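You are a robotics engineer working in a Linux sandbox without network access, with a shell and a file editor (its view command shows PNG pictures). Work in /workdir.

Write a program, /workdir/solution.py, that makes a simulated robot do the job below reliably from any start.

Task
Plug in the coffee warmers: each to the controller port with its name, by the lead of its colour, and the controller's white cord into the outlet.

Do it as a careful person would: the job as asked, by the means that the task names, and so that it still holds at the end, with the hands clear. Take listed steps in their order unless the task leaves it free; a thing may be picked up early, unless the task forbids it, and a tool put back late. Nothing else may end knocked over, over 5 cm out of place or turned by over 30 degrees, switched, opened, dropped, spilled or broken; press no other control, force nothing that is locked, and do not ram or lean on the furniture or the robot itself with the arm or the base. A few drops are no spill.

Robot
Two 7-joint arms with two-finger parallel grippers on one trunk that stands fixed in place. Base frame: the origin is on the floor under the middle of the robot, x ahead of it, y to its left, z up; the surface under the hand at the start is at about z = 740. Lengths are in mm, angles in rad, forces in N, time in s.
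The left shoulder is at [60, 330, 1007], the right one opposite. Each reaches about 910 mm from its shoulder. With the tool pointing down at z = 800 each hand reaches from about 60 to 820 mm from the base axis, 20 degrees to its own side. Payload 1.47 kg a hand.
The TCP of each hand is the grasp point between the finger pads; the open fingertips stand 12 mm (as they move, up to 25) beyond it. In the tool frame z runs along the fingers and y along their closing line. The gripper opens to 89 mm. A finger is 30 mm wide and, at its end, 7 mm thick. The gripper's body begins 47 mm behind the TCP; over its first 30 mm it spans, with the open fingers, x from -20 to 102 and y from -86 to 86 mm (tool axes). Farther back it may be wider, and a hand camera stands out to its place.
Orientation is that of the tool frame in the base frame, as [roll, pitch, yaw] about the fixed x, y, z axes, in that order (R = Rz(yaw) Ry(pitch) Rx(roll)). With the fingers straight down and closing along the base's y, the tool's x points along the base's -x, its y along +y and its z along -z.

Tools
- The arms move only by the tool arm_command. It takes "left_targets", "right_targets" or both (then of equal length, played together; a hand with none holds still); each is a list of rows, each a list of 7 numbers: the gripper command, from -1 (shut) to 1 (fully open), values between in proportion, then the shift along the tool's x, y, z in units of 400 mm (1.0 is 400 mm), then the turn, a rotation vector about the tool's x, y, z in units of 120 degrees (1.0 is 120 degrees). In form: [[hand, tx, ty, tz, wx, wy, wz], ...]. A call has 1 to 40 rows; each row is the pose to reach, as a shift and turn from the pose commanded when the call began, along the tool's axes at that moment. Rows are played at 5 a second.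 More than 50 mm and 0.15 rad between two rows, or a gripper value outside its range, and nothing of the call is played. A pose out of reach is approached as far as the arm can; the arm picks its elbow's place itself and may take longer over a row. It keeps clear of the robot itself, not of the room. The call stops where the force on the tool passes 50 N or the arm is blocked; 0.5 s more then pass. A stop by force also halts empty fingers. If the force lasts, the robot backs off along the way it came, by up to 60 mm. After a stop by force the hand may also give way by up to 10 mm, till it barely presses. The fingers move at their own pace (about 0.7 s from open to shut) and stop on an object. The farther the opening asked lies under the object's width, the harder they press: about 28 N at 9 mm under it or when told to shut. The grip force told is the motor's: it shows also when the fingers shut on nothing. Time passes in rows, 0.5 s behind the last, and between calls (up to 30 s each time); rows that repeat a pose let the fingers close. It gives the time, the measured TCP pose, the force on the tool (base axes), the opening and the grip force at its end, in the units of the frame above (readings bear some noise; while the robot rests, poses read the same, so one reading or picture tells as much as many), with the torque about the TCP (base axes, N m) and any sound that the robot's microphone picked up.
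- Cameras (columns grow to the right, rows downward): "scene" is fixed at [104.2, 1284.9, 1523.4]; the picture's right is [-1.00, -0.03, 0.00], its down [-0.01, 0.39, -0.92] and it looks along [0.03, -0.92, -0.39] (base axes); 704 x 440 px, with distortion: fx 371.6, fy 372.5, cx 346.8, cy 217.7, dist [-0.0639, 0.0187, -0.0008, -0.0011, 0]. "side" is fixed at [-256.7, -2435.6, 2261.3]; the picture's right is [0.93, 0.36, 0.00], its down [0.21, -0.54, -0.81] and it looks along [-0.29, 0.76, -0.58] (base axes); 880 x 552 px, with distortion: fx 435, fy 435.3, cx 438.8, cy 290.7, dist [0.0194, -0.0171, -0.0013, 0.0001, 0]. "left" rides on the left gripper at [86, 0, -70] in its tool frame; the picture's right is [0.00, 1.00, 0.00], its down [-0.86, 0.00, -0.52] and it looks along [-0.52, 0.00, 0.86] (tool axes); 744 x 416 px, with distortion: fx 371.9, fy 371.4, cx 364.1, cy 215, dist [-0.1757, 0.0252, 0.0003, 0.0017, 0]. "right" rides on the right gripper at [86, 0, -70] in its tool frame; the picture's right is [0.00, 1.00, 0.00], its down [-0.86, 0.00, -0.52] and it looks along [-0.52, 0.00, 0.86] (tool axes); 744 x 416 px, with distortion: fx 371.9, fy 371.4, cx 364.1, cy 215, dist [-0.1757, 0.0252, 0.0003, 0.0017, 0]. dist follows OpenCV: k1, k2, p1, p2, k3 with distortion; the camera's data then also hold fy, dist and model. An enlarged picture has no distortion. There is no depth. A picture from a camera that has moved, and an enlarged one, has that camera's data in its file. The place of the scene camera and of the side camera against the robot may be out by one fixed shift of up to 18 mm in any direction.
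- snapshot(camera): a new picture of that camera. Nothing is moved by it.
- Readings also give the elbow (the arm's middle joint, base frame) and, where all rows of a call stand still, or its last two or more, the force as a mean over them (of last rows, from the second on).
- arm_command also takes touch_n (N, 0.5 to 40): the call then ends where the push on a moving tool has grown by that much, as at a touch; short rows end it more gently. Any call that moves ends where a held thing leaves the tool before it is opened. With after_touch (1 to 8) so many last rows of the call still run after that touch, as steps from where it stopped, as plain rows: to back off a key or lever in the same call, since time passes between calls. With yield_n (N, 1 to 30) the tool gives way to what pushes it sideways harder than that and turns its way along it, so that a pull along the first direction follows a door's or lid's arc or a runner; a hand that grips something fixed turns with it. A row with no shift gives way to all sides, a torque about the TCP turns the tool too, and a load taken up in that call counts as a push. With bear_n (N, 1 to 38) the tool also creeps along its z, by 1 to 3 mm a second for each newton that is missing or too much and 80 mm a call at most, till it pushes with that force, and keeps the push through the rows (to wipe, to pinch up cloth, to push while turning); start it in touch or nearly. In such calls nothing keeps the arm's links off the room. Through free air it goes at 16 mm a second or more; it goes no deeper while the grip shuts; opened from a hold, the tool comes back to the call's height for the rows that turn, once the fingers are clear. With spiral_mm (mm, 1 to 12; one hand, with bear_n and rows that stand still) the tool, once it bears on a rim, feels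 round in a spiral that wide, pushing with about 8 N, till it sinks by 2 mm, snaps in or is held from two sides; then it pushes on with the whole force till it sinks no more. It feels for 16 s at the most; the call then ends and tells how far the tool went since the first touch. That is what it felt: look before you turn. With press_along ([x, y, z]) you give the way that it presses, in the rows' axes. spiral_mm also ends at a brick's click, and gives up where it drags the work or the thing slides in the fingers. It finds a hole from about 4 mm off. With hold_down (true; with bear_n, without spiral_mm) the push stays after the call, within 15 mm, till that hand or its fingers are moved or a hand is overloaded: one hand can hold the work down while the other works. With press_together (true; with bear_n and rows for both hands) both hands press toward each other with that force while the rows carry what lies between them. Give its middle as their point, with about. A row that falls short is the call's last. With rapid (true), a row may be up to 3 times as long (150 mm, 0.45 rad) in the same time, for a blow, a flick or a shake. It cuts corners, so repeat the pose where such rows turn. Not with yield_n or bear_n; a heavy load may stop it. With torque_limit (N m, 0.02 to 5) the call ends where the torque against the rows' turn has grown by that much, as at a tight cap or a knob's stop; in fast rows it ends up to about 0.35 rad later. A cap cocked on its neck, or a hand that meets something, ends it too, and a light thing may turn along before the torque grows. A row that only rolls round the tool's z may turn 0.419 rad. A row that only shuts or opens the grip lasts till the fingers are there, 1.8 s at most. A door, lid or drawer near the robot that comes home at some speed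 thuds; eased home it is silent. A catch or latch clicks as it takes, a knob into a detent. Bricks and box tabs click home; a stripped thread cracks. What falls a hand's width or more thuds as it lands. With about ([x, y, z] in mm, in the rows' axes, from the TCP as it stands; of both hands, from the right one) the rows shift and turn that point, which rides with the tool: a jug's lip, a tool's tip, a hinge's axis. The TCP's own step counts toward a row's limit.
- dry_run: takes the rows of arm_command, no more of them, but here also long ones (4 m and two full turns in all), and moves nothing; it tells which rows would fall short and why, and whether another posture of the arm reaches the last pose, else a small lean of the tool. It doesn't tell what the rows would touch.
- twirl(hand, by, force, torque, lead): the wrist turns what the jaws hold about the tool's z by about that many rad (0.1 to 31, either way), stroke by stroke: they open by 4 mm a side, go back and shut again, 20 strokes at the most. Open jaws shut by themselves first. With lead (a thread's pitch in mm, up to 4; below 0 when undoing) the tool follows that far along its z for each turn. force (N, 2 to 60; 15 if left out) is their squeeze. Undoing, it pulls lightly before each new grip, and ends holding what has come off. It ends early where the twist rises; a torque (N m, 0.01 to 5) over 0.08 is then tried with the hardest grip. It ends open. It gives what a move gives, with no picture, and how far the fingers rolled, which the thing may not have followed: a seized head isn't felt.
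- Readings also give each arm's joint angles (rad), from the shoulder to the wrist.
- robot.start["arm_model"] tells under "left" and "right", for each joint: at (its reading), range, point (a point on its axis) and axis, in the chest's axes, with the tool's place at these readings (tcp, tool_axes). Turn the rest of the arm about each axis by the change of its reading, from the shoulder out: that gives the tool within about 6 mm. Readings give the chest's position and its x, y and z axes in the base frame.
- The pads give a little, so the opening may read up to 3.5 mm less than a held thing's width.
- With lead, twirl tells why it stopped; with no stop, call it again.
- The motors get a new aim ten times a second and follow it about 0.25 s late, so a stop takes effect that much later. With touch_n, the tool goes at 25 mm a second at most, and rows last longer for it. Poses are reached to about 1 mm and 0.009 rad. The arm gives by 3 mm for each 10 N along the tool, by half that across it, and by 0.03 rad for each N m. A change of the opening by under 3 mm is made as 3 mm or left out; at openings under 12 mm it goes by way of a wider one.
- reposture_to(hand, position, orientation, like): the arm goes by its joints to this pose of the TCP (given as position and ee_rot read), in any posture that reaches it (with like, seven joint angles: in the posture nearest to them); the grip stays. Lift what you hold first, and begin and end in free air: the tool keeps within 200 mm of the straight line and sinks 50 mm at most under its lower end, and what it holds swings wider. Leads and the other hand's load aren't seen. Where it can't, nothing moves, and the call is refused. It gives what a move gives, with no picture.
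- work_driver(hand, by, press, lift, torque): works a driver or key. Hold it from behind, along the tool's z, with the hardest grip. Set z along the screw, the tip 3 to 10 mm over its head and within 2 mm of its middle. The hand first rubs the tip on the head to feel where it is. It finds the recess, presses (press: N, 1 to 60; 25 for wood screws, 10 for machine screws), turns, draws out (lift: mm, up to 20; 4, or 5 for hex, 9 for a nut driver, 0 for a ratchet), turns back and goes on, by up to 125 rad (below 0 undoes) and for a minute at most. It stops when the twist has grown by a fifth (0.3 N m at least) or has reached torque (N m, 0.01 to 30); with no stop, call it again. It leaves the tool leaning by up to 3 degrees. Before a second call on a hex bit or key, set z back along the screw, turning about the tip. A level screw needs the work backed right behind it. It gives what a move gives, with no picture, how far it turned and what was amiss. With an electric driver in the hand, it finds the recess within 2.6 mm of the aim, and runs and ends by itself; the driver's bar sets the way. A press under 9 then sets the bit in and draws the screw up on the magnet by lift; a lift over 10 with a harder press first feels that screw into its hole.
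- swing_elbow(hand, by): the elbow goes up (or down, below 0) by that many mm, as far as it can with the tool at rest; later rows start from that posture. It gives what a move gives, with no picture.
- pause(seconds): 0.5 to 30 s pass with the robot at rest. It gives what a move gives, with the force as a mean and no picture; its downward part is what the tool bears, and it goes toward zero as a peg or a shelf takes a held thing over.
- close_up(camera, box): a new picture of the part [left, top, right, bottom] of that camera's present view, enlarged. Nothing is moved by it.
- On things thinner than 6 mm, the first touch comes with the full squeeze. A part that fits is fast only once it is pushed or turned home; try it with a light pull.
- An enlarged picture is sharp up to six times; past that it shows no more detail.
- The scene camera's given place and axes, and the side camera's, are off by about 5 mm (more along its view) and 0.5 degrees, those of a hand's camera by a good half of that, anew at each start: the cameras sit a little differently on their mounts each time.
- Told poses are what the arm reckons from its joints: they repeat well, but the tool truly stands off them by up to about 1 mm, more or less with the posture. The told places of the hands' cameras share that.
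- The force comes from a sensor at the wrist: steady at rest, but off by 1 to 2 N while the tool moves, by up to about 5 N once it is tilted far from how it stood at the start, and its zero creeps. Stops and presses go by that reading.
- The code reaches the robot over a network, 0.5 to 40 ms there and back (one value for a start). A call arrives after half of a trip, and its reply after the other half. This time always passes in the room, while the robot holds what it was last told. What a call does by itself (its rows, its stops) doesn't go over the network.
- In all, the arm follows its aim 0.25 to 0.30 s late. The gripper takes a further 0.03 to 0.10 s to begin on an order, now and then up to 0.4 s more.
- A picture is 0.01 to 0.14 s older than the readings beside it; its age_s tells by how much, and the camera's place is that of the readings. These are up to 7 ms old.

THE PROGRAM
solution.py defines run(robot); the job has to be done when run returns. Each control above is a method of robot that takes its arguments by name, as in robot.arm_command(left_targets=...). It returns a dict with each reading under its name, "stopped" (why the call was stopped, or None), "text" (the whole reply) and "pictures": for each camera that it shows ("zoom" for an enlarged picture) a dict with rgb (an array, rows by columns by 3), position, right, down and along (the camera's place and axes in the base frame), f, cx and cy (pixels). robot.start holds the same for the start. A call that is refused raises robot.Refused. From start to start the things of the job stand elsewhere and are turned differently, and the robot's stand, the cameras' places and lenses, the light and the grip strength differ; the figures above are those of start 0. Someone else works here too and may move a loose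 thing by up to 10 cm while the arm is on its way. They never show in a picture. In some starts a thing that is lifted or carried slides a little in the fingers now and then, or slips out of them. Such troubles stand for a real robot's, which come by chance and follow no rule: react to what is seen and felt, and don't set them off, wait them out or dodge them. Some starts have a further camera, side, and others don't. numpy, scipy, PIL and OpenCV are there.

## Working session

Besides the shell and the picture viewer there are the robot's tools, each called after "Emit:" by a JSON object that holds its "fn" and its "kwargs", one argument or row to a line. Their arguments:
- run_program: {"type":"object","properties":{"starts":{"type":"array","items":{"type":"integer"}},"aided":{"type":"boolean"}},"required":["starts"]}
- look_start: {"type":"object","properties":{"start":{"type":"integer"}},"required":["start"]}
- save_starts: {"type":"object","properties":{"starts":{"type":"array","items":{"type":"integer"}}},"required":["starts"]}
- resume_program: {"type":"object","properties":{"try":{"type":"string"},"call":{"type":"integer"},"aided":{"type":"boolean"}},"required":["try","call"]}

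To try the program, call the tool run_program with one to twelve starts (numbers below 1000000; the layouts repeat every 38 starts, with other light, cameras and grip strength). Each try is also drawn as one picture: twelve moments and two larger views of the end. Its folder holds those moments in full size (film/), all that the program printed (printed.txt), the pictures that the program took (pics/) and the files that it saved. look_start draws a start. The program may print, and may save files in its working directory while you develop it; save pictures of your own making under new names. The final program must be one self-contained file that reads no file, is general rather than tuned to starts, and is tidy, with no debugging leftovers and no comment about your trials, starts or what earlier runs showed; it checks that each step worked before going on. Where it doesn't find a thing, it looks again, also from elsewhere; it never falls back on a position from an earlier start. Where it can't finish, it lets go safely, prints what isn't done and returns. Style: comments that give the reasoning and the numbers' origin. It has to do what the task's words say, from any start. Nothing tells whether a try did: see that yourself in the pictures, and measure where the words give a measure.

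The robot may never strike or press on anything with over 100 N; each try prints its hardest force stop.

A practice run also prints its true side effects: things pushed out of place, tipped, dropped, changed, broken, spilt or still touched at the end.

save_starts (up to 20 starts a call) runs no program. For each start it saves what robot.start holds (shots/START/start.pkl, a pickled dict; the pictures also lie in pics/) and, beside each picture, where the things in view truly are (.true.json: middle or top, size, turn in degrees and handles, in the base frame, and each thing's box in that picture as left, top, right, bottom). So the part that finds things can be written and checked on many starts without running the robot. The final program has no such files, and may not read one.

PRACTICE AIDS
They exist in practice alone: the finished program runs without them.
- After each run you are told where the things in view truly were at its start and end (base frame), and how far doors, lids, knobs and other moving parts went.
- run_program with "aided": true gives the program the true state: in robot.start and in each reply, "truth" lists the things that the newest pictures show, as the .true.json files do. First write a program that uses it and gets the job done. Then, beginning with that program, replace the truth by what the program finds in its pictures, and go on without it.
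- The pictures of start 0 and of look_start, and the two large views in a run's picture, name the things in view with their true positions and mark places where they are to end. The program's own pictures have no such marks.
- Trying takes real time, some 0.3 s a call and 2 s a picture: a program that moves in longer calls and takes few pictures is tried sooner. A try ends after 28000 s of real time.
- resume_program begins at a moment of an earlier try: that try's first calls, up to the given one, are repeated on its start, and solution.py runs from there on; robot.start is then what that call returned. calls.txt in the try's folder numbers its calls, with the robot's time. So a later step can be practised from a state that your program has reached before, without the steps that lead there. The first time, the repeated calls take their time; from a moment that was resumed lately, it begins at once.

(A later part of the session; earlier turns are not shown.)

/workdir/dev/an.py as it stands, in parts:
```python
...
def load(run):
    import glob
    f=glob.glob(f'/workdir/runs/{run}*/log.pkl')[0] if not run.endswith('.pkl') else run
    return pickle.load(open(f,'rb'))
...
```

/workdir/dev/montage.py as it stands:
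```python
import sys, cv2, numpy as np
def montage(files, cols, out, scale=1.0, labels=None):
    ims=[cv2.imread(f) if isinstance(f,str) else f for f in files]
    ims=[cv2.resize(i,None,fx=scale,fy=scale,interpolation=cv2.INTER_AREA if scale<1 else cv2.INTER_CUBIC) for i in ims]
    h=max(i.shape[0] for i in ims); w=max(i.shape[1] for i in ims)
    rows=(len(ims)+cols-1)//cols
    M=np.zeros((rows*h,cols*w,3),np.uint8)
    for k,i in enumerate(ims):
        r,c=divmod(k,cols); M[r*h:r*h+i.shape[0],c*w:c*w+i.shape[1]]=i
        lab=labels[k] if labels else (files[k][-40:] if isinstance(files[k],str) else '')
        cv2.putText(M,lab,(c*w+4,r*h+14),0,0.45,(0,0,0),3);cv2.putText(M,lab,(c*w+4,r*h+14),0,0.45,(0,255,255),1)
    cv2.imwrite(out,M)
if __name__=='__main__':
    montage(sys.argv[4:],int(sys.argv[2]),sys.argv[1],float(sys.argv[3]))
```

Emit:
{"fn": "save_starts", "kwargs": {
  "starts": [122,123,124,125,152,153,154,155,156,157,158,159,160,161,162,163,190,191,192,193]
}}

```text
shots/122: start.pkl, pics/000_scene.true.json, pics/000_right.true.json, pics/000_left.true.json, pics/000_side.true.json
shots/123: start.pkl, pics/000_scene.true.json, pics/000_right.true.json, pics/000_left.true.json, pics/000_side.true.json
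shots/124: start.pkl, pics/000_scene.true.json, pics/000_right.true.json, pics/000_left.true.json, pics/000_side.true.json
shots/125: start.pkl, pics/000_scene.true.json, pics/000_right.true.json, pics/000_left.true.json, pics/000_side.true.json
shots/152: start.pkl, pics/000_scene.true.json, pics/000_right.true.json, pics/000_left.true.json, pics/000_side.true.json
shots/153: start.pkl, pics/000_scene.true.json, pics/000_right.true.json, pics/000_left.true.json, pics/000_side.true.json
shots/154: start.pkl, pics/000_scene.true.json, pics/000_right.true.json, pics/000_left.true.json, pics/000_side.true.json
shots/155: start.pkl, pics/000_scene.true.json, pics/000_right.true.json, pics/000_left.true.json, pics/000_side.true.json
shots/156: start.pkl, pics/000_scene.true.json, pics/000_right.true.json, pics/000_left.true.json, pics/000_side.true.json
shots/157: start.pkl, pics/000_scene.true.json, pics/000_right.true.json, pics/000_left.true.json, pics/000_side.true.json
shots/158: start.pkl, pics/000_scene.true.json, pics/000_right.true.json, pics/000_left.true.json, pics/000_side.true.json
shots/159: start.pkl, pics/000_scene.true.json, pics/000_right.true.json, pics/000_left.true.json, pics/000_side.true.json
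shots/160: start.pkl, pics/000_scene.true.json, pics/000_right.true.json, pics/000_left.true.json, pics/000_side.true.json
shots/161: start.pkl, pics/000_scene.true.json, pics/000_right.true.json, pics/000_left.true.json, pics/000_side.true.json
shots/162: start.pkl, pics/000_scene.true.json, pics/000_right.true.json, pics/000_left.true.json, pics/000_side.true.json
shots/163: start.pkl, pics/000_scene.true.json, pics/000_right.true.json, pics/000_left.true.json, pics/000_side.true.json
shots/190: start.pkl, pics/000_scene.true.json, pics/000_right.true.json, pics/000_left.true.json, pics/000_side.true.json
shots/191: start.pkl, pics/000_scene.true.json, pics/000_right.true.json, pics/000_left.true.json, pics/000_side.true.json
shots/192: start.pkl, pics/000_scene.true.json, pics/000_right.true.json, pics/000_left.true.json, pics/000_side.true.json
shots/193: start.pkl, pics/000_scene.true.json, pics/000_right.true.json, pics/000_left.true.json, pics/000_side.true.json
```

Emit:
{"fn": "save_starts", "kwargs": {
  "starts": [194,195,196,197,198,199,200,201,228,229,230,231,232,233,234,235,236,237,238,239]
}}

```text
shots/194: start.pkl, pics/000_scene.true.json, pics/000_right.true.json, pics/000_left.true.json, pics/000_side.true.json
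shots/195: start.pkl, pics/000_scene.true.json, pics/000_right.true.json, pics/000_left.true.json, pics/000_side.true.json
shots/196: start.pkl, pics/000_scene.true.json, pics/000_right.true.json, pics/000_left.true.json, pics/000_side.true.json
shots/197: start.pkl, pics/000_scene.true.json, pics/000_right.true.json, pics/000_left.true.json, pics/000_side.true.json
shots/198: start.pkl, pics/000_scene.true.json, pics/000_right.true.json, pics/000_left.true.json, pics/000_side.true.json
shots/199: start.pkl, pics/000_scene.true.json, pics/000_right.true.json, pics/000_left.true.json, pics/000_side.true.json
shots/200: start.pkl, pics/000_scene.true.json, pics/000_right.true.json, pics/000_left.true.json, pics/000_side.true.json
shots/201: start.pkl, pics/000_scene.true.json, pics/000_right.true.json, pics/000_left.true.json, pics/000_side.true.json
shots/228: start.pkl, pics/000_scene.true.json, pics/000_right.true.json, pics/000_left.true.json, pics/000_side.true.json
shots/229: start.pkl, pics/000_scene.true.json, pics/000_right.true.json, pics/000_left.true.json, pics/000_side.true.json
shots/230: start.pkl, pics/000_scene.true.json, pics/000_right.true.json, pics/000_left.true.json, pics/000_side.true.json
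shots/231: start.pkl, pics/000_scene.true.json, pics/000_right.true.json, pics/000_left.true.json, pics/000_side.true.json
shots/232: start.pkl, pics/000_scene.true.json, pics/000_right.true.json, pics/000_left.true.json, pics/000_side.true.json
shots/233: start.pkl, pics/000_scene.true.json, pics/000_right.true.json, pics/000_left.true.json, pics/000_side.true.json
shots/234: start.pkl, pics/000_scene.true.json, pics/000_right.true.json, pics/000_left.true.json, pics/000_side.true.json
shots/235: start.pkl, pics/000_scene.true.json, pics/000_right.true.json, pics/000_left.true.json, pics/000_side.true.json
shots/236: start.pkl, pics/000_scene.true.json, pics/000_right.true.json, pics/000_left.true.json, pics/000_side.true.json
shots/237: start.pkl, pics/000_scene.true.json, pics/000_right.true.json, pics/000_left.true.json, pics/000_side.true.json
shots/238: start.pkl, pics/000_scene.true.json, pics/000_right.true.json, pics/000_left.true.json, pics/000_side.true.json
shots/239: start.pkl, pics/000_scene.true.json, pics/000_right.true.json, pics/000_left.true.json, pics/000_side.true.json
```

```bash
cd /workdir && cat > dev/camstats.py <<'E'
from an import *
import glob, os
R=[]
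for d in sorted(glob.glob('/workdir/shots/*'),key=lambda d:int(os.path.basename(d))):
    s=pickle.load(open(d+'/start.pkl','rb'))
    for n in ('left','right'):
        im=s['pictures'][n]['rgb'].astype(np.float32); g=im.mean(2)
        top=im[:120,250:500].reshape(-1,3); m=np.median(top,0)
        hp=(g-cv2.GaussianBlur(g,(0,0),2))[:120,250:500]
        gr=lambda a: np.hypot(cv2.Sobel(a,-1,1,0),cv2.Sobel(a,-1,0,1))
        a=gr(g); b=gr(cv2.GaussianBlur(g,(0,0),1.5)); k=b>np.percentile(b,99)
        R.append((int(os.path.basename(d)),n,m.mean(),m[0]/m[1],m[2]/m[1],1.48*np.median(abs(hp)),np.median(a[k]/b[k]),np.percentile(g,3),im))
for j,name in ((2,'bright'),(3,'r/g'),(4,'b/g'),(5,'noise'),(6,'sharp'),(7,'black')):
    v=np.array([r[j] for r in R]); o=np.argsort(v)
    print(name,np.percentile(v,[0,5,25,50,75,95,100]),'low',[f'{R[i][0]}{R[i][1][0]}' for i in o[:6]],'high',[f'{R[i][0]}{R[i][1][0]}' for i in o[::-1][:8]])
pick=[]
for j,lo,hi in ((2,3,4),(3,1,1),(4,1,1),(5,0,2),(6,2,0)):
    o=np.argsort([r[j] for r in R]); pick+=list(o[:lo])+list(o[::-1][:hi])
montage([cv2.cvtColor(R[i][8].astype(np.uint8),cv2.COLOR_RGB2BGR) for i in pick],3,'/workdir/view/a.png',0.7,[f'{R[i][0]}{R[i][1][0]}' for i in pick])
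E
dev/py dev/camstats.py
```

```text
bright [104.33 123.87 139.83 148.83 158.83 174.85 253.33] low ['79l', '119l', '238r', '9r', '9l', '162r'] high ['77l', '195r', '8r', '163r', '155l', '163l', '10l', '197r']
r/g [0.86 0.98 1.02 1.04 1.06 1.09 1.14] low ['117r', '5r', '237l', '114r', '199r', '3r'] high ['84r', '196r', '196l', '198l', '2r', '228r', '200r', '83l']
b/g [0.88 0.89 0.93 0.95 0.98 1.02 1.07] low ['81l', '196r', '82r', '83l', '155l', '82l'] high ['117r', '114r', '237r', '5r', '229r', '158l', '238l', '1l']
noise [0.57 0.64 0.84 1.17 1.57 2.09 2.4 ] low ['154l', '232l', '2l', '230l', '6r', '3r'] high ['85l', '1l', '9l', '232r', '157l', '233r', '79r', '83r']
sharp [1.34 1.5  1.56 1.65 1.74 1.86 1.93] low ['123l', '239l', '232l', '11l', '192l', '7l'] high ['154r', '8r', '153l', '83r', '230r', '152l', '233l', '155l']
black [15.   21.05 25.   27.67 31.   36.   56.67] low ['79l', '236l', '119l', '162l', '154l', '81l'] high ['77l', '195r', '153l', '197r', '233r', '163r', '231r', '10l']
```

View /workdir/view/a.png

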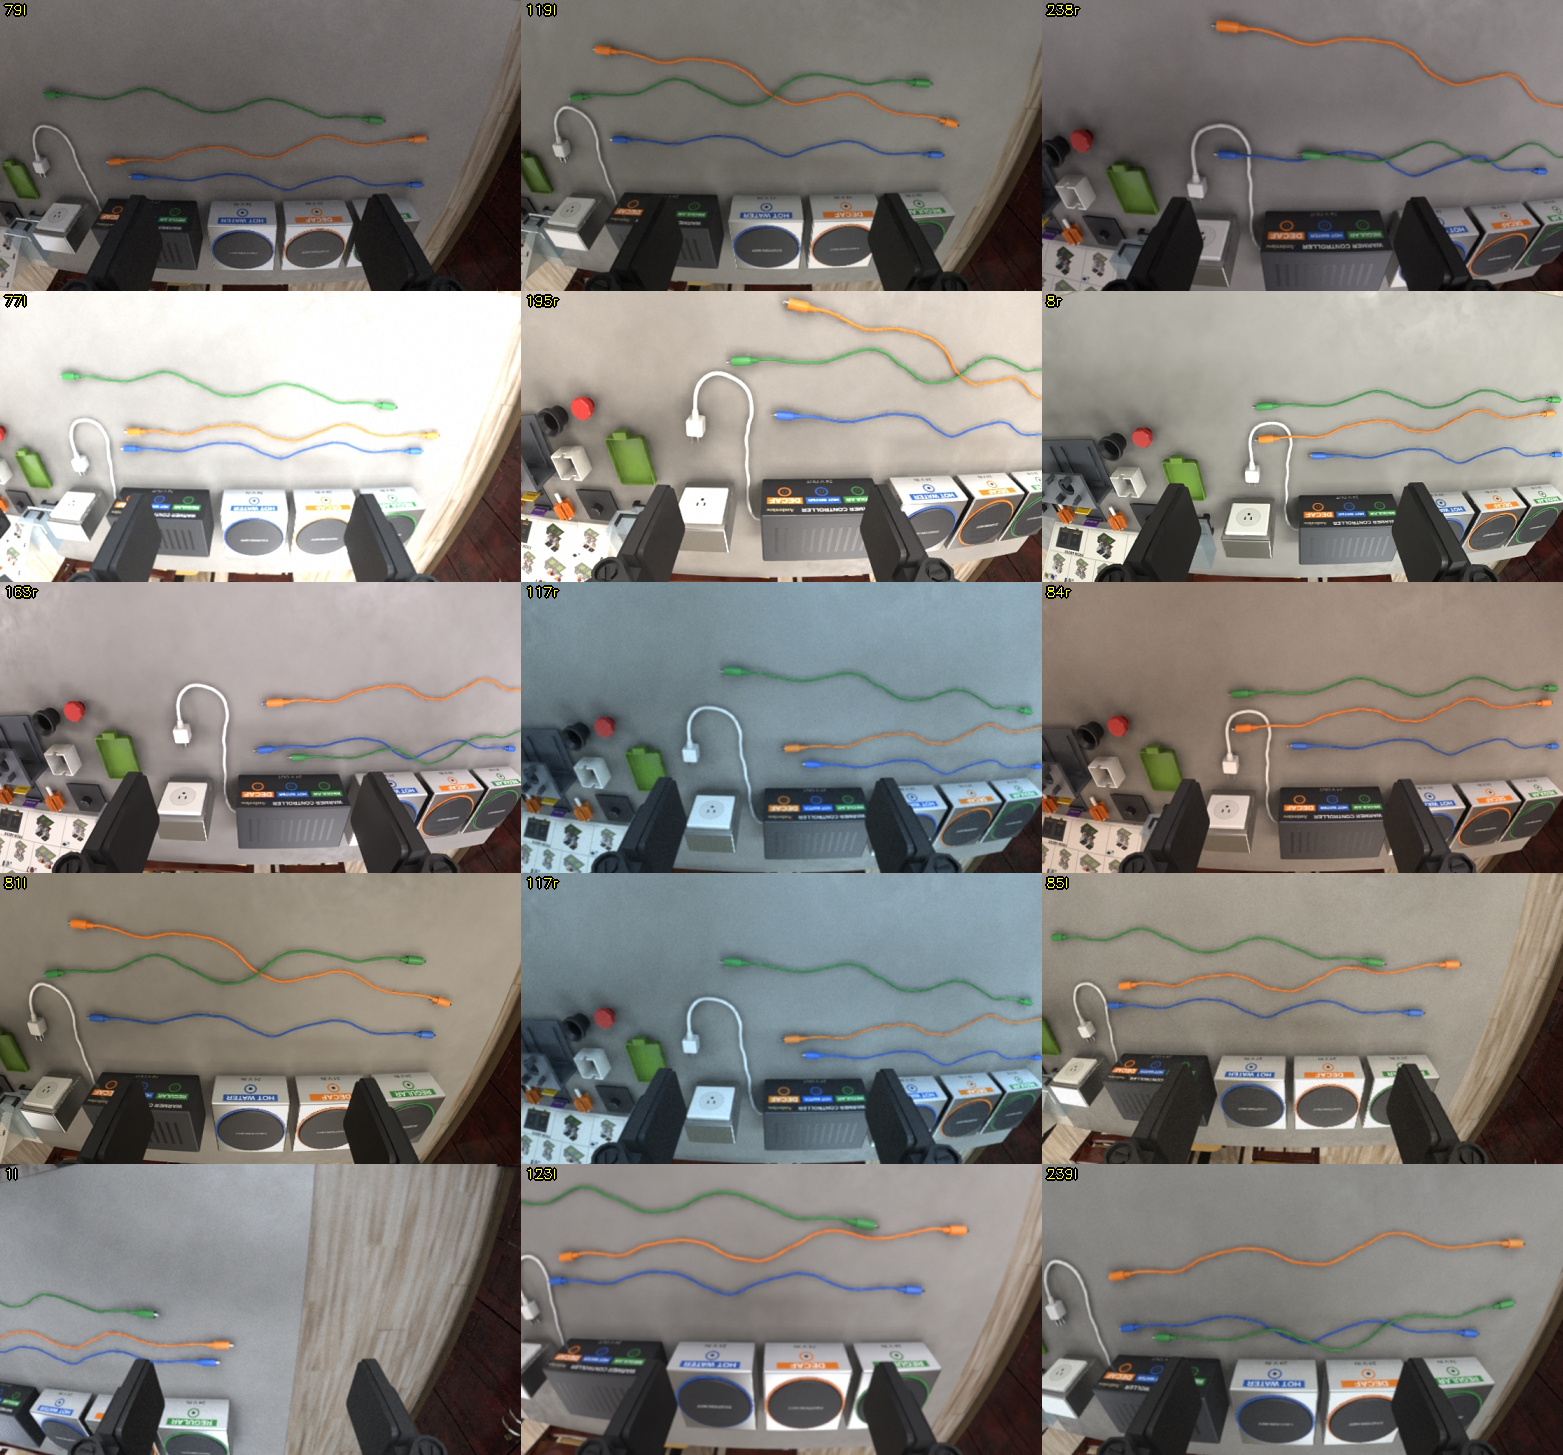

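```bash
cd /workdir && wc -l dev/core.py && sed -n 1,420p dev/core.py
```

```text
1275 dev/core.py
"""Plug in three coffee warmers and their controller.

Each warmer is joined to the controller by the lead of its colour; the mains
plug goes in last.  The right hand serves the controller and the outlet, the
left hand the warmers.  Everything is found with the hand cameras, by fitting
the outlines of simple solids to the pictures.

Lengths are in mm, forces in N and angles in degrees.  Sizes of the things were
measured in enlarged pictures; sizes of the hand come from its description and
from touching a wall with it.
"""
from dataclasses import dataclass

import cv2
import numpy as np
from scipy.optimize import least_squares
from scipy.spatial.transform import Rotation

X, Y, Z = np.eye(3)
COLOURS = ("orange", "green", "blue")
NAMES = {"orange": "DECAF", "green": "REGULAR", "blue": "HOT WATER"}

TABLE = 740.0         # as told; refined from the height of the ports
PORT_HEIGHT = 40.0    # ports above the table
OUTLET_HEIGHT = 69.0  # the outlet's axis above the table
ROW_HEIGHT = 125.0    # the outlet box, tallest of the row of devices
TIPS = 25.3           # nearly shut fingertips beyond the TCP
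FINGER = 8.4          # thickness of a fingertip with its pad
OPEN = 89.0
CORD = 5.0            # thickness of the cords


class Setback(Exception):
    """A step did not work; the hand lets go and the work is planned anew."""


# ---------------------------------------------------------------- geometry

def axes(yaw, pitch=0.0, roll=0.0):
    """A frame whose x heads toward `yaw` and rises by `pitch`."""
    return Rotation.from_euler("ZYX", [yaw, -pitch, roll], degrees=True).as_matrix()


def tool_axes(angles):
    """The tool frame: at zero the fingers point down and the camera looks ahead."""
    return axes(*angles) @ np.diag([-1.0, 1.0, -1.0])


def heading(vector):
    return np.degrees(np.arctan2(vector[1], vector[0]))


def wrap(angle, around=0.0):
    return (angle - around + 180) % 360 - 180 + around


def grid(*ranges):
    return np.stack(np.meshgrid(*ranges, indexing="ij"), -1).reshape(-1, len(ranges))


def turned(*profile):
    """Points of a solid turned about x, from its (x, radius) pairs."""
    a = np.linspace(0, 2 * np.pi, 48, endpoint=False)
    return np.concatenate([np.c_[np.full(48, x), r * np.cos(a), r * np.sin(a)] for x, r in profile])


def box(low, high, rounding):
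    """Points of a box with rounded edges."""
    u, v = grid(*[np.linspace(0, np.pi / 2, 5)] * 2).T
    corner = rounding * np.c_[np.cos(u) * np.cos(v), np.sin(u) * np.cos(v), np.sin(v)]
    low, high = np.array(low, float), np.array(high, float)
    signs = grid(*[[-1, 1]] * 3)[:, None]
    return ((low + high) / 2 + signs * ((high - low) / 2 - rounding + corner)).reshape(-1, 3)


@dataclass
class Kind:
    """A kind of plug; its origin is the middle of its body's front, x along the pins."""
    parts: list     # body and strain relief
    cord: object    # a stub of the cord, which hides the relief's end
    seated: list    # what a hand camera sees of it from behind, the farthest part first
    held: object    # the same between fingers that stand so far apart
    width: float    # as the fingers read it
    length: float   # of the body
    neck: float     # the relief's width
    pins: float


def barrel_kind():
    shoulder, end = (-28.8, 6.0), (-40.8, 3.0)
    body, relief = turned((0, 7), (-27.5, 7), shoulder), turned((-28.8, 4.5), end)
    behind = [turned(shoulder), relief, turned(end)]
    return Kind([body, relief], turned((-40.8, 2.5), (-51, 3.5)), [body] + behind,
                lambda gap: [turned((0, gap / 2), shoulder)] + behind,  # the pads hide the body's flanks
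                width=13.0, length=28.8, neck=9.0, pins=9.5)


def mains_kind():
    end = (-46, 4.7)
    body, relief = box([-30.2, -13.8, -14], [0, 13.8, 14], 3.8), turned((-30.2, 6.2), end) + 1.5 * Z
    seated = [body, relief, turned(end) + 1.5 * Z]
    blades = [box([0, y - 0.75, 1], [17, y + 0.75, 7.2], 0.5) for y in (-6.35, 6.35)]
    return Kind([body, relief], turned((-46, 3.5), (-56, 4.5)) + 1.5 * Z, seated, lambda gap: blades + seated,
                width=28.0, length=30.2, neck=12.4, pins=20.0)


BARREL, MAINS = barrel_kind(), mains_kind()


@dataclass
class Plug:
    colour: str
    front: np.ndarray
    yaw: float
    pitch: float = 0.0

    @property
    def kind(self):
        return MAINS if self.colour == "white" else BARREL

    def point(self, along):
        return self.front + along * axes(self.yaw, self.pitch)[:, 0]


@dataclass(eq=False)
class Socket:
    colour: str
    device: str
    place: np.ndarray
    hand: "Hand"
    standoff: float = None  # how far its plug stands out, once it has one
    tries: int = 0

    @property
    def filled(self):
        return self.standoff is not None

    @property
    def kind(self):
        return MAINS if self.colour == "white" else BARREL

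    def __str__(self):
        return "the outlet" if self.colour == "white" else f"the {self.device}'s {NAMES[self.colour]} port"


@dataclass
class Row:
    """The devices stand in a row; their fronts are taken as one wall."""
    origin: np.ndarray  # a point at its foot, on the table
    yaw: float          # the way into the sockets

    @property
    def inward(self):
        return axes(self.yaw)[:, 0]

    def gap(self, points):
        return (self.origin - points) @ self.inward


# ---------------------------------------------------------------- pictures

class View:
    """A picture with its camera."""

    def __init__(self, picture, shift, gains):
        self.rgb = picture["rgb"].astype(np.float32) * np.float32(gains)
        self.eye = np.array(picture["position"], float) + shift
        u, _, v = np.linalg.svd([picture["right"], picture["down"], picture["along"]])
        self.axes = u @ v
        self.focal = np.array([picture["f"], picture.get("fy", picture["f"])])
        self.centre = np.array([picture["cx"], picture["cy"]])
        self.dist = np.array(picture.get("dist", np.zeros(5)), float)

    def project(self, points):
        p = (points - self.eye) @ self.axes.T
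        x, y = (p[..., i] / np.maximum(p[..., 2], 1.0) for i in (0, 1))
        k1, k2, p1, p2, k3 = self.dist
        r2 = np.minimum(x * x + y * y, 3.0)  # the lens model holds only so far out
        radial = 1 + r2 * (k1 + r2 * (k2 + r2 * k3))
        bent = np.stack([x * radial + 2 * p1 * x * y + p2 * (r2 + 2 * x * x),
                         y * radial + 2 * p2 * x * y + p1 * (r2 + 2 * y * y)], -1)
        return bent * self.focal + self.centre

    def hit(self, pixels, origin, normal):
        """Where the rays of these pixels meet a plane."""
        bent = ((pixels - self.centre) / self.focal).reshape(-1, 1, 2)
        flat = cv2.undistortPointsIter(bent, np.eye(3), self.dist, None, None, (3, 30, 1e-7))
        rays = np.c_[flat[:, 0], np.ones(len(flat))] @ self.axes
        return self.eye + rays * ((origin - self.eye) @ normal / (rays @ normal))[:, None]

    def scale(self, point):
        """Pixels to the mm at this point."""
        return self.focal[0] / max((point - self.eye) @ self.axes[2], 20.0)

    def tint(self, colour):
        """How strongly each pixel shows the colour; greys give zero, except for white."""
        weights = {"orange": (1, 0, -1), "green": (-0.5, 1, -0.5),
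                   "blue": (-0.5, -0.5, 1), "white": (1 / 3, 1 / 3, 1 / 3)}[colour]
        return np.maximum(self.rgb @ np.float32(weights), 0)


def sample(image, pixels):
    """The image at these pixels; NaN outside."""
    pixels = pixels.astype(np.float32)
    return cv2.remap(image, pixels[..., 0], pixels[..., 1], cv2.INTER_LINEAR,
                     borderMode=cv2.BORDER_CONSTANT, borderValue=(np.nan,) * 3)


def colour_masks(rgb, span):
    """The pixels of each lead colour.

    A patch ends where it has faded to half its strength within `span` pixels,
    so that blur does not widen it.  The green's hues leave out olive things.
    """
    hue, saturation, value = cv2.split(cv2.cvtColor(rgb, cv2.COLOR_RGB2HSV))
    chroma = saturation * value
    masks = {}
    for colour, (low, high) in zip(COLOURS, ((10, 45), (103, 170), (195, 250))):
        strength = chroma * ((hue > low) & (hue < high) & (saturation > 0.25))
        peak = cv2.dilate(strength, np.ones((span, span), np.uint8))
        masks[colour] = (strength > 25) & (strength > 0.45 * peak)
    return masks


def outline(view, parts, covers):
    """Points on the outline of convex parts, 0.6 mm apart, where no other solid overlaps it.

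    Each is given as two of the parts' points, its share between them and the outward normal.
    """
    hulls = []
    for solid in parts + covers:
        pixels = view.project(solid)
        order = cv2.convexHull(pixels.astype(np.float32), returnPoints=False)[:, 0]
        side = np.roll(pixels[order], -1, 0) - pixels[order]
        length = np.maximum(np.linalg.norm(side, axis=1), 1e-9)
        hulls.append((order, pixels[order], side, length, side[:, ::-1] * [1, -1] / length[:, None]))
    step = 0.6 * view.scale(parts[0].mean(0))
    found, first = [], 0
    for k, (order, corner, side, length, normal) in enumerate(hulls[:len(parts)]):
        ends = np.cumsum(length)
        along = np.arange(step / 2, ends[-1], step)
        i = np.searchsorted(ends, along)
        share = 1 - (ends[i] - along) / length[i]
        pixels = corner[i] + side[i] * share[:, None]
        free = np.ones(len(pixels), bool)
        for _, corners, _, _, normals in hulls[:k] + hulls[k + 1:]:
            free &= (pixels @ normals.T - (corners * normals).sum(1)).max(1) > step
        i = i[free]
        found.append((first + order[i], first + np.roll(order, -1)[i], share[free], normal[i]))
        first += len(parts[k])
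    return [np.concatenate(column) for column in zip(*found)]


def find_edges(signal, pixels, normals, reach):
    """Offset and contrast of the signal's steepest fall along each normal, within `reach` pixels."""
    blur = max(0.8, reach / 8)
    offsets = np.arange(-np.ceil(reach + 1), np.ceil(reach + 1) + 0.1, 0.5)
    profile = sample(cv2.GaussianBlur(signal, (0, 0), blur),
                     pixels[:, None] + offsets[:, None] * normals[:, None])
    fall = np.nan_to_num(profile[:, :-2] - profile[:, 2:])
    best = np.clip(fall.argmax(1), 1, fall.shape[1] - 2)
    before, peak, after = (fall[np.arange(len(best)), best + d] for d in (-1, 0, 1))
    between = (after - before) / np.maximum(2 * (2 * peak - before - after), 1e-6)
    return offsets[best + 1] + 0.5 * np.clip(between, -1, 1), np.maximum(peak, 0) * blur * 2.5


def fit_outline(view, signal, model, guess, spread, reaches=(4, 2, 1, 0.6)):
    """Move a model till its outline lies on the edges of a signal that is high inside it.

    `model` gives (parts, covers) for the parameters, which are expected within
    `spread` of `guess`.  Edges are sought within each of the `reaches` (mm) in
    turn.  Returns the parameters and the share of the outline that was met.
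    """
    guess, spread = np.array(guess, float), np.array(spread, float)
    x = guess
    for reach in reaches:
        parts, covers = model(x)
        a, b, share, normals = outline(view, parts, covers)
        if len(a) < 10:
            return x, 0.0
        scale = view.scale(parts[0].mean(0))

        def pixels(x):
            corners = view.project(np.concatenate(model(x)[0]))
            return corners[a] + (corners[b] - corners[a]) * share[:, None]

        start = pixels(x)
        edge, contrast = find_edges(signal, start, normals, reach * scale)
        weight = np.minimum(contrast / max(np.median(contrast), 10.0), 1.0)

        def miss(x):
            return (((pixels(x) - start) * normals).sum(1) - edge) / scale

        def residuals(x):
            # Cauchy loss against stray edges; 0.3 as neighbouring points err alike.
            e = miss(x) / max(reach / 5, 0.1)
            return np.r_[0.3 * weight * np.sign(e) * np.sqrt(np.log1p(e * e)), (x - guess) / spread]

        x = least_squares(residuals, x, x_scale=spread, max_nfev=15).x
    return x, np.mean((np.abs(miss(x)) < max(0.4, 0.7 / scale)) & (contrast > 8))


def placed(solids, origin, frame):
    return [solid @ frame.T + origin for solid in solids]


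def fit_lying(view, plug):
    """Refine the pose of a plug on the table; returns it and the share of its outline that was met."""
    def pose(x):
        return Plug(plug.colour, plug.front + x[:3], plug.yaw + x[3], plug.pitch + x[4])

    def model(x):
        p = pose(x)
        *parts, cord = placed(p.kind.parts + [p.kind.cord], p.front, axes(p.yaw, p.pitch))
        return parts, [cord]

    x, met = fit_outline(view, view.tint(plug.colour), model, np.zeros(5), [5, 5, 1.5, 10, 3])
    return pose(x), met


def fit_from_behind(view, layers, cord, front, frame, spread):
    """How far a plug stands from a guessed pose, and how strong the edges along its outline then are.

    The offset is (x, y, z of its front, pitch) in `frame`, expected within
    `spread`.  Between the fingers the plug is in deep shadow, so edges are
    taken in the logarithm of the colours, whichever way they run.  Many fit
    nearly as well as the right ones, so a crowd of poses is bred toward the best.
    """
    solids = placed(layers + [cord], front, frame)
    points, normals = [], []
    for k, layer in enumerate(layers):
        a, b, share, normal = outline(view, solids[k:k + 1], solids[k + 1:])
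        points.append(layer[a] + (layer[b] - layer[a]) * share[:, None])
        normals.append(normal)
    points, normals = np.concatenate(points), np.concatenate(normals)
    # Edge strength across eight directions, stacked into one picture.
    shades = np.log(cv2.GaussianBlur(view.rgb, (0, 0), 1.2) + 8)
    across, down = (cv2.Sobel(shades, -1, *order) * 0.15 for order in ((1, 0), (0, 1)))
    strength = np.concatenate([np.linalg.norm(across * np.cos(a) + down * np.sin(a), axis=2) ** 0.5
                               for a in np.arange(8) * np.pi / 8]).astype(np.float32)
    direction = np.rint(np.arctan2(normals[:, 1], normals[:, 0]) * 8 / np.pi) % 8

    def score(poses):
        turn = np.radians(poses[:, 3, None, None])
        moved = poses[:, None, :3] + points * np.where(Y, 1, np.cos(turn)) - np.cross(Y, points) * np.sin(turn)
        pixels = view.project(moved @ frame.T + front)
        pixels[..., 1] = pixels[..., 1].clip(0, len(shades) - 1) + direction * len(shades)
        return np.nan_to_num(sample(strength, pixels)).mean(1)

    random = np.random.default_rng(0)
    crowd = np.r_[np.zeros((1, 4)), random.normal(size=(6000, 4)) * spread]
    for generation in range(8):
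        best = crowd[np.argsort(0.004 * ((crowd / spread) ** 2).sum(1) - score(crowd))[:60]]
        a, b, c = best[random.integers(60, size=(3, 1500))]
        jitter = random.normal(size=a.shape) * [0.4, 0.2, 0.4, 1] * 0.7 ** generation
        crowd = np.r_[best, a + (b - c) * random.random((1500, 1)) / 2 + jitter]
    return best[0], score(best[:1])[0]


def find_rings(view):
    """The coloured rings round the ports (24 mm wide), as (colour, rough place)."""
    rings = []
    for colour, mask in colour_masks(view.rgb, 5).items():
        contours, tree = cv2.findContours(mask.astype(np.uint8), cv2.RETR_CCOMP, cv2.CHAIN_APPROX_NONE)
        for contour, (_, _, hole, parent) in zip(contours, tree[0] if contours else []):
            if parent >= 0 or hole < 0 or len(contour) < 25:
                continue
            pixels = contour[:, 0].astype(float)
            middle = view.hit(pixels.mean(0), (TABLE + PORT_HEIGHT) * Z, Z)[0]
            radii = np.linalg.norm(view.hit(pixels, middle, X) - middle, axis=1)
            hollow = cv2.contourArea(contours[hole]) / cv2.contourArea(contour)
            if 10 < radii.mean() < 14 and radii.std() < 1.3 and hollow > 0.3:
                rings.append((colour, middle))
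    return rings


def fit_ring(view, colour, guess):
    """A ring's exact middle, or None.  Its size gives the distance.

    Blur swells the ring outward and inward alike, which cancels when the fits
    to its two edges are weighted by their radii.
    """
    tint = view.tint(colour)
    big, small = 12.15, 9.1
    outer, met = fit_outline(view, tint, lambda x: ([turned((0, big)) + x], []), guess, [10] * 3,
                             (8, 4, 2, 1, 0.6))
    inner, met_in = fit_outline(view, -tint, lambda x: ([turned((0, small)) + x], []), outer, [10] * 3, (1, 0.6))
    return (big * outer + small * inner) / (big + small) if min(met, met_in) > 0.7 else None


# Two slots 12.7 mm apart and the earth hole 12 mm under them, about the axis of a seated plug.
OUTLET_HOLES = [box([-0.01, y - 1.2, 1.4], [0.01, y + 1.2, 8.6], 0.01) for y in (-6.35, 6.35)]
OUTLET_HOLES.append(turned((0, 2.7)) - 7 * Z)


def find_outlet(view, row):
    """The outlet's rough place, or None: its holes are sought in the row's front, drawn flat."""
    step, half = 0.5, 30  # mm a pixel; half the pattern's width in pixels
    pattern = np.full((2 * half + 1,) * 2, 255, np.uint8)
    for hole in OUTLET_HOLES:
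        cv2.fillConvexPoly(pattern, cv2.convexHull(np.int32(np.round(hole[:, :0:-1] / step + half))), 0)
    along, up = np.arange(-300, 300, step), np.arange(-30, 30, step)
    middle = view.eye + row.gap(view.eye) * row.inward
    middle[2] = row.origin[2] + OUTLET_HEIGHT
    points = middle + along[:, None, None] * axes(row.yaw)[:, 1] + up[:, None] * Z
    flat = np.nan_to_num(sample(view.tint("white"), view.project(points)))
    match = cv2.matchTemplate(flat, cv2.GaussianBlur(np.float32(pattern), (0, 0), 1.2), cv2.TM_CCOEFF_NORMED)
    _, score, _, (j, i) = cv2.minMaxLoc(match)
    return points[i + half, j + half] if score > 0.7 else None


def fit_outlet(view, row, guess):
    """The outlet's exact place, or None.  Its plate is about flush with the row."""
    place, met = fit_outline(view, -view.tint("white"), lambda x: (placed(OUTLET_HOLES, x, axes(row.yaw)), []),
                             guess + (row.gap(guess) - 1) * row.inward, [0.3, 5, 5], (3, 2, 1, 0.6))
    return place if met > 0.7 else None


class Plan:
    """The table in front of the devices as seen from above, a pixel to the mm."""
```

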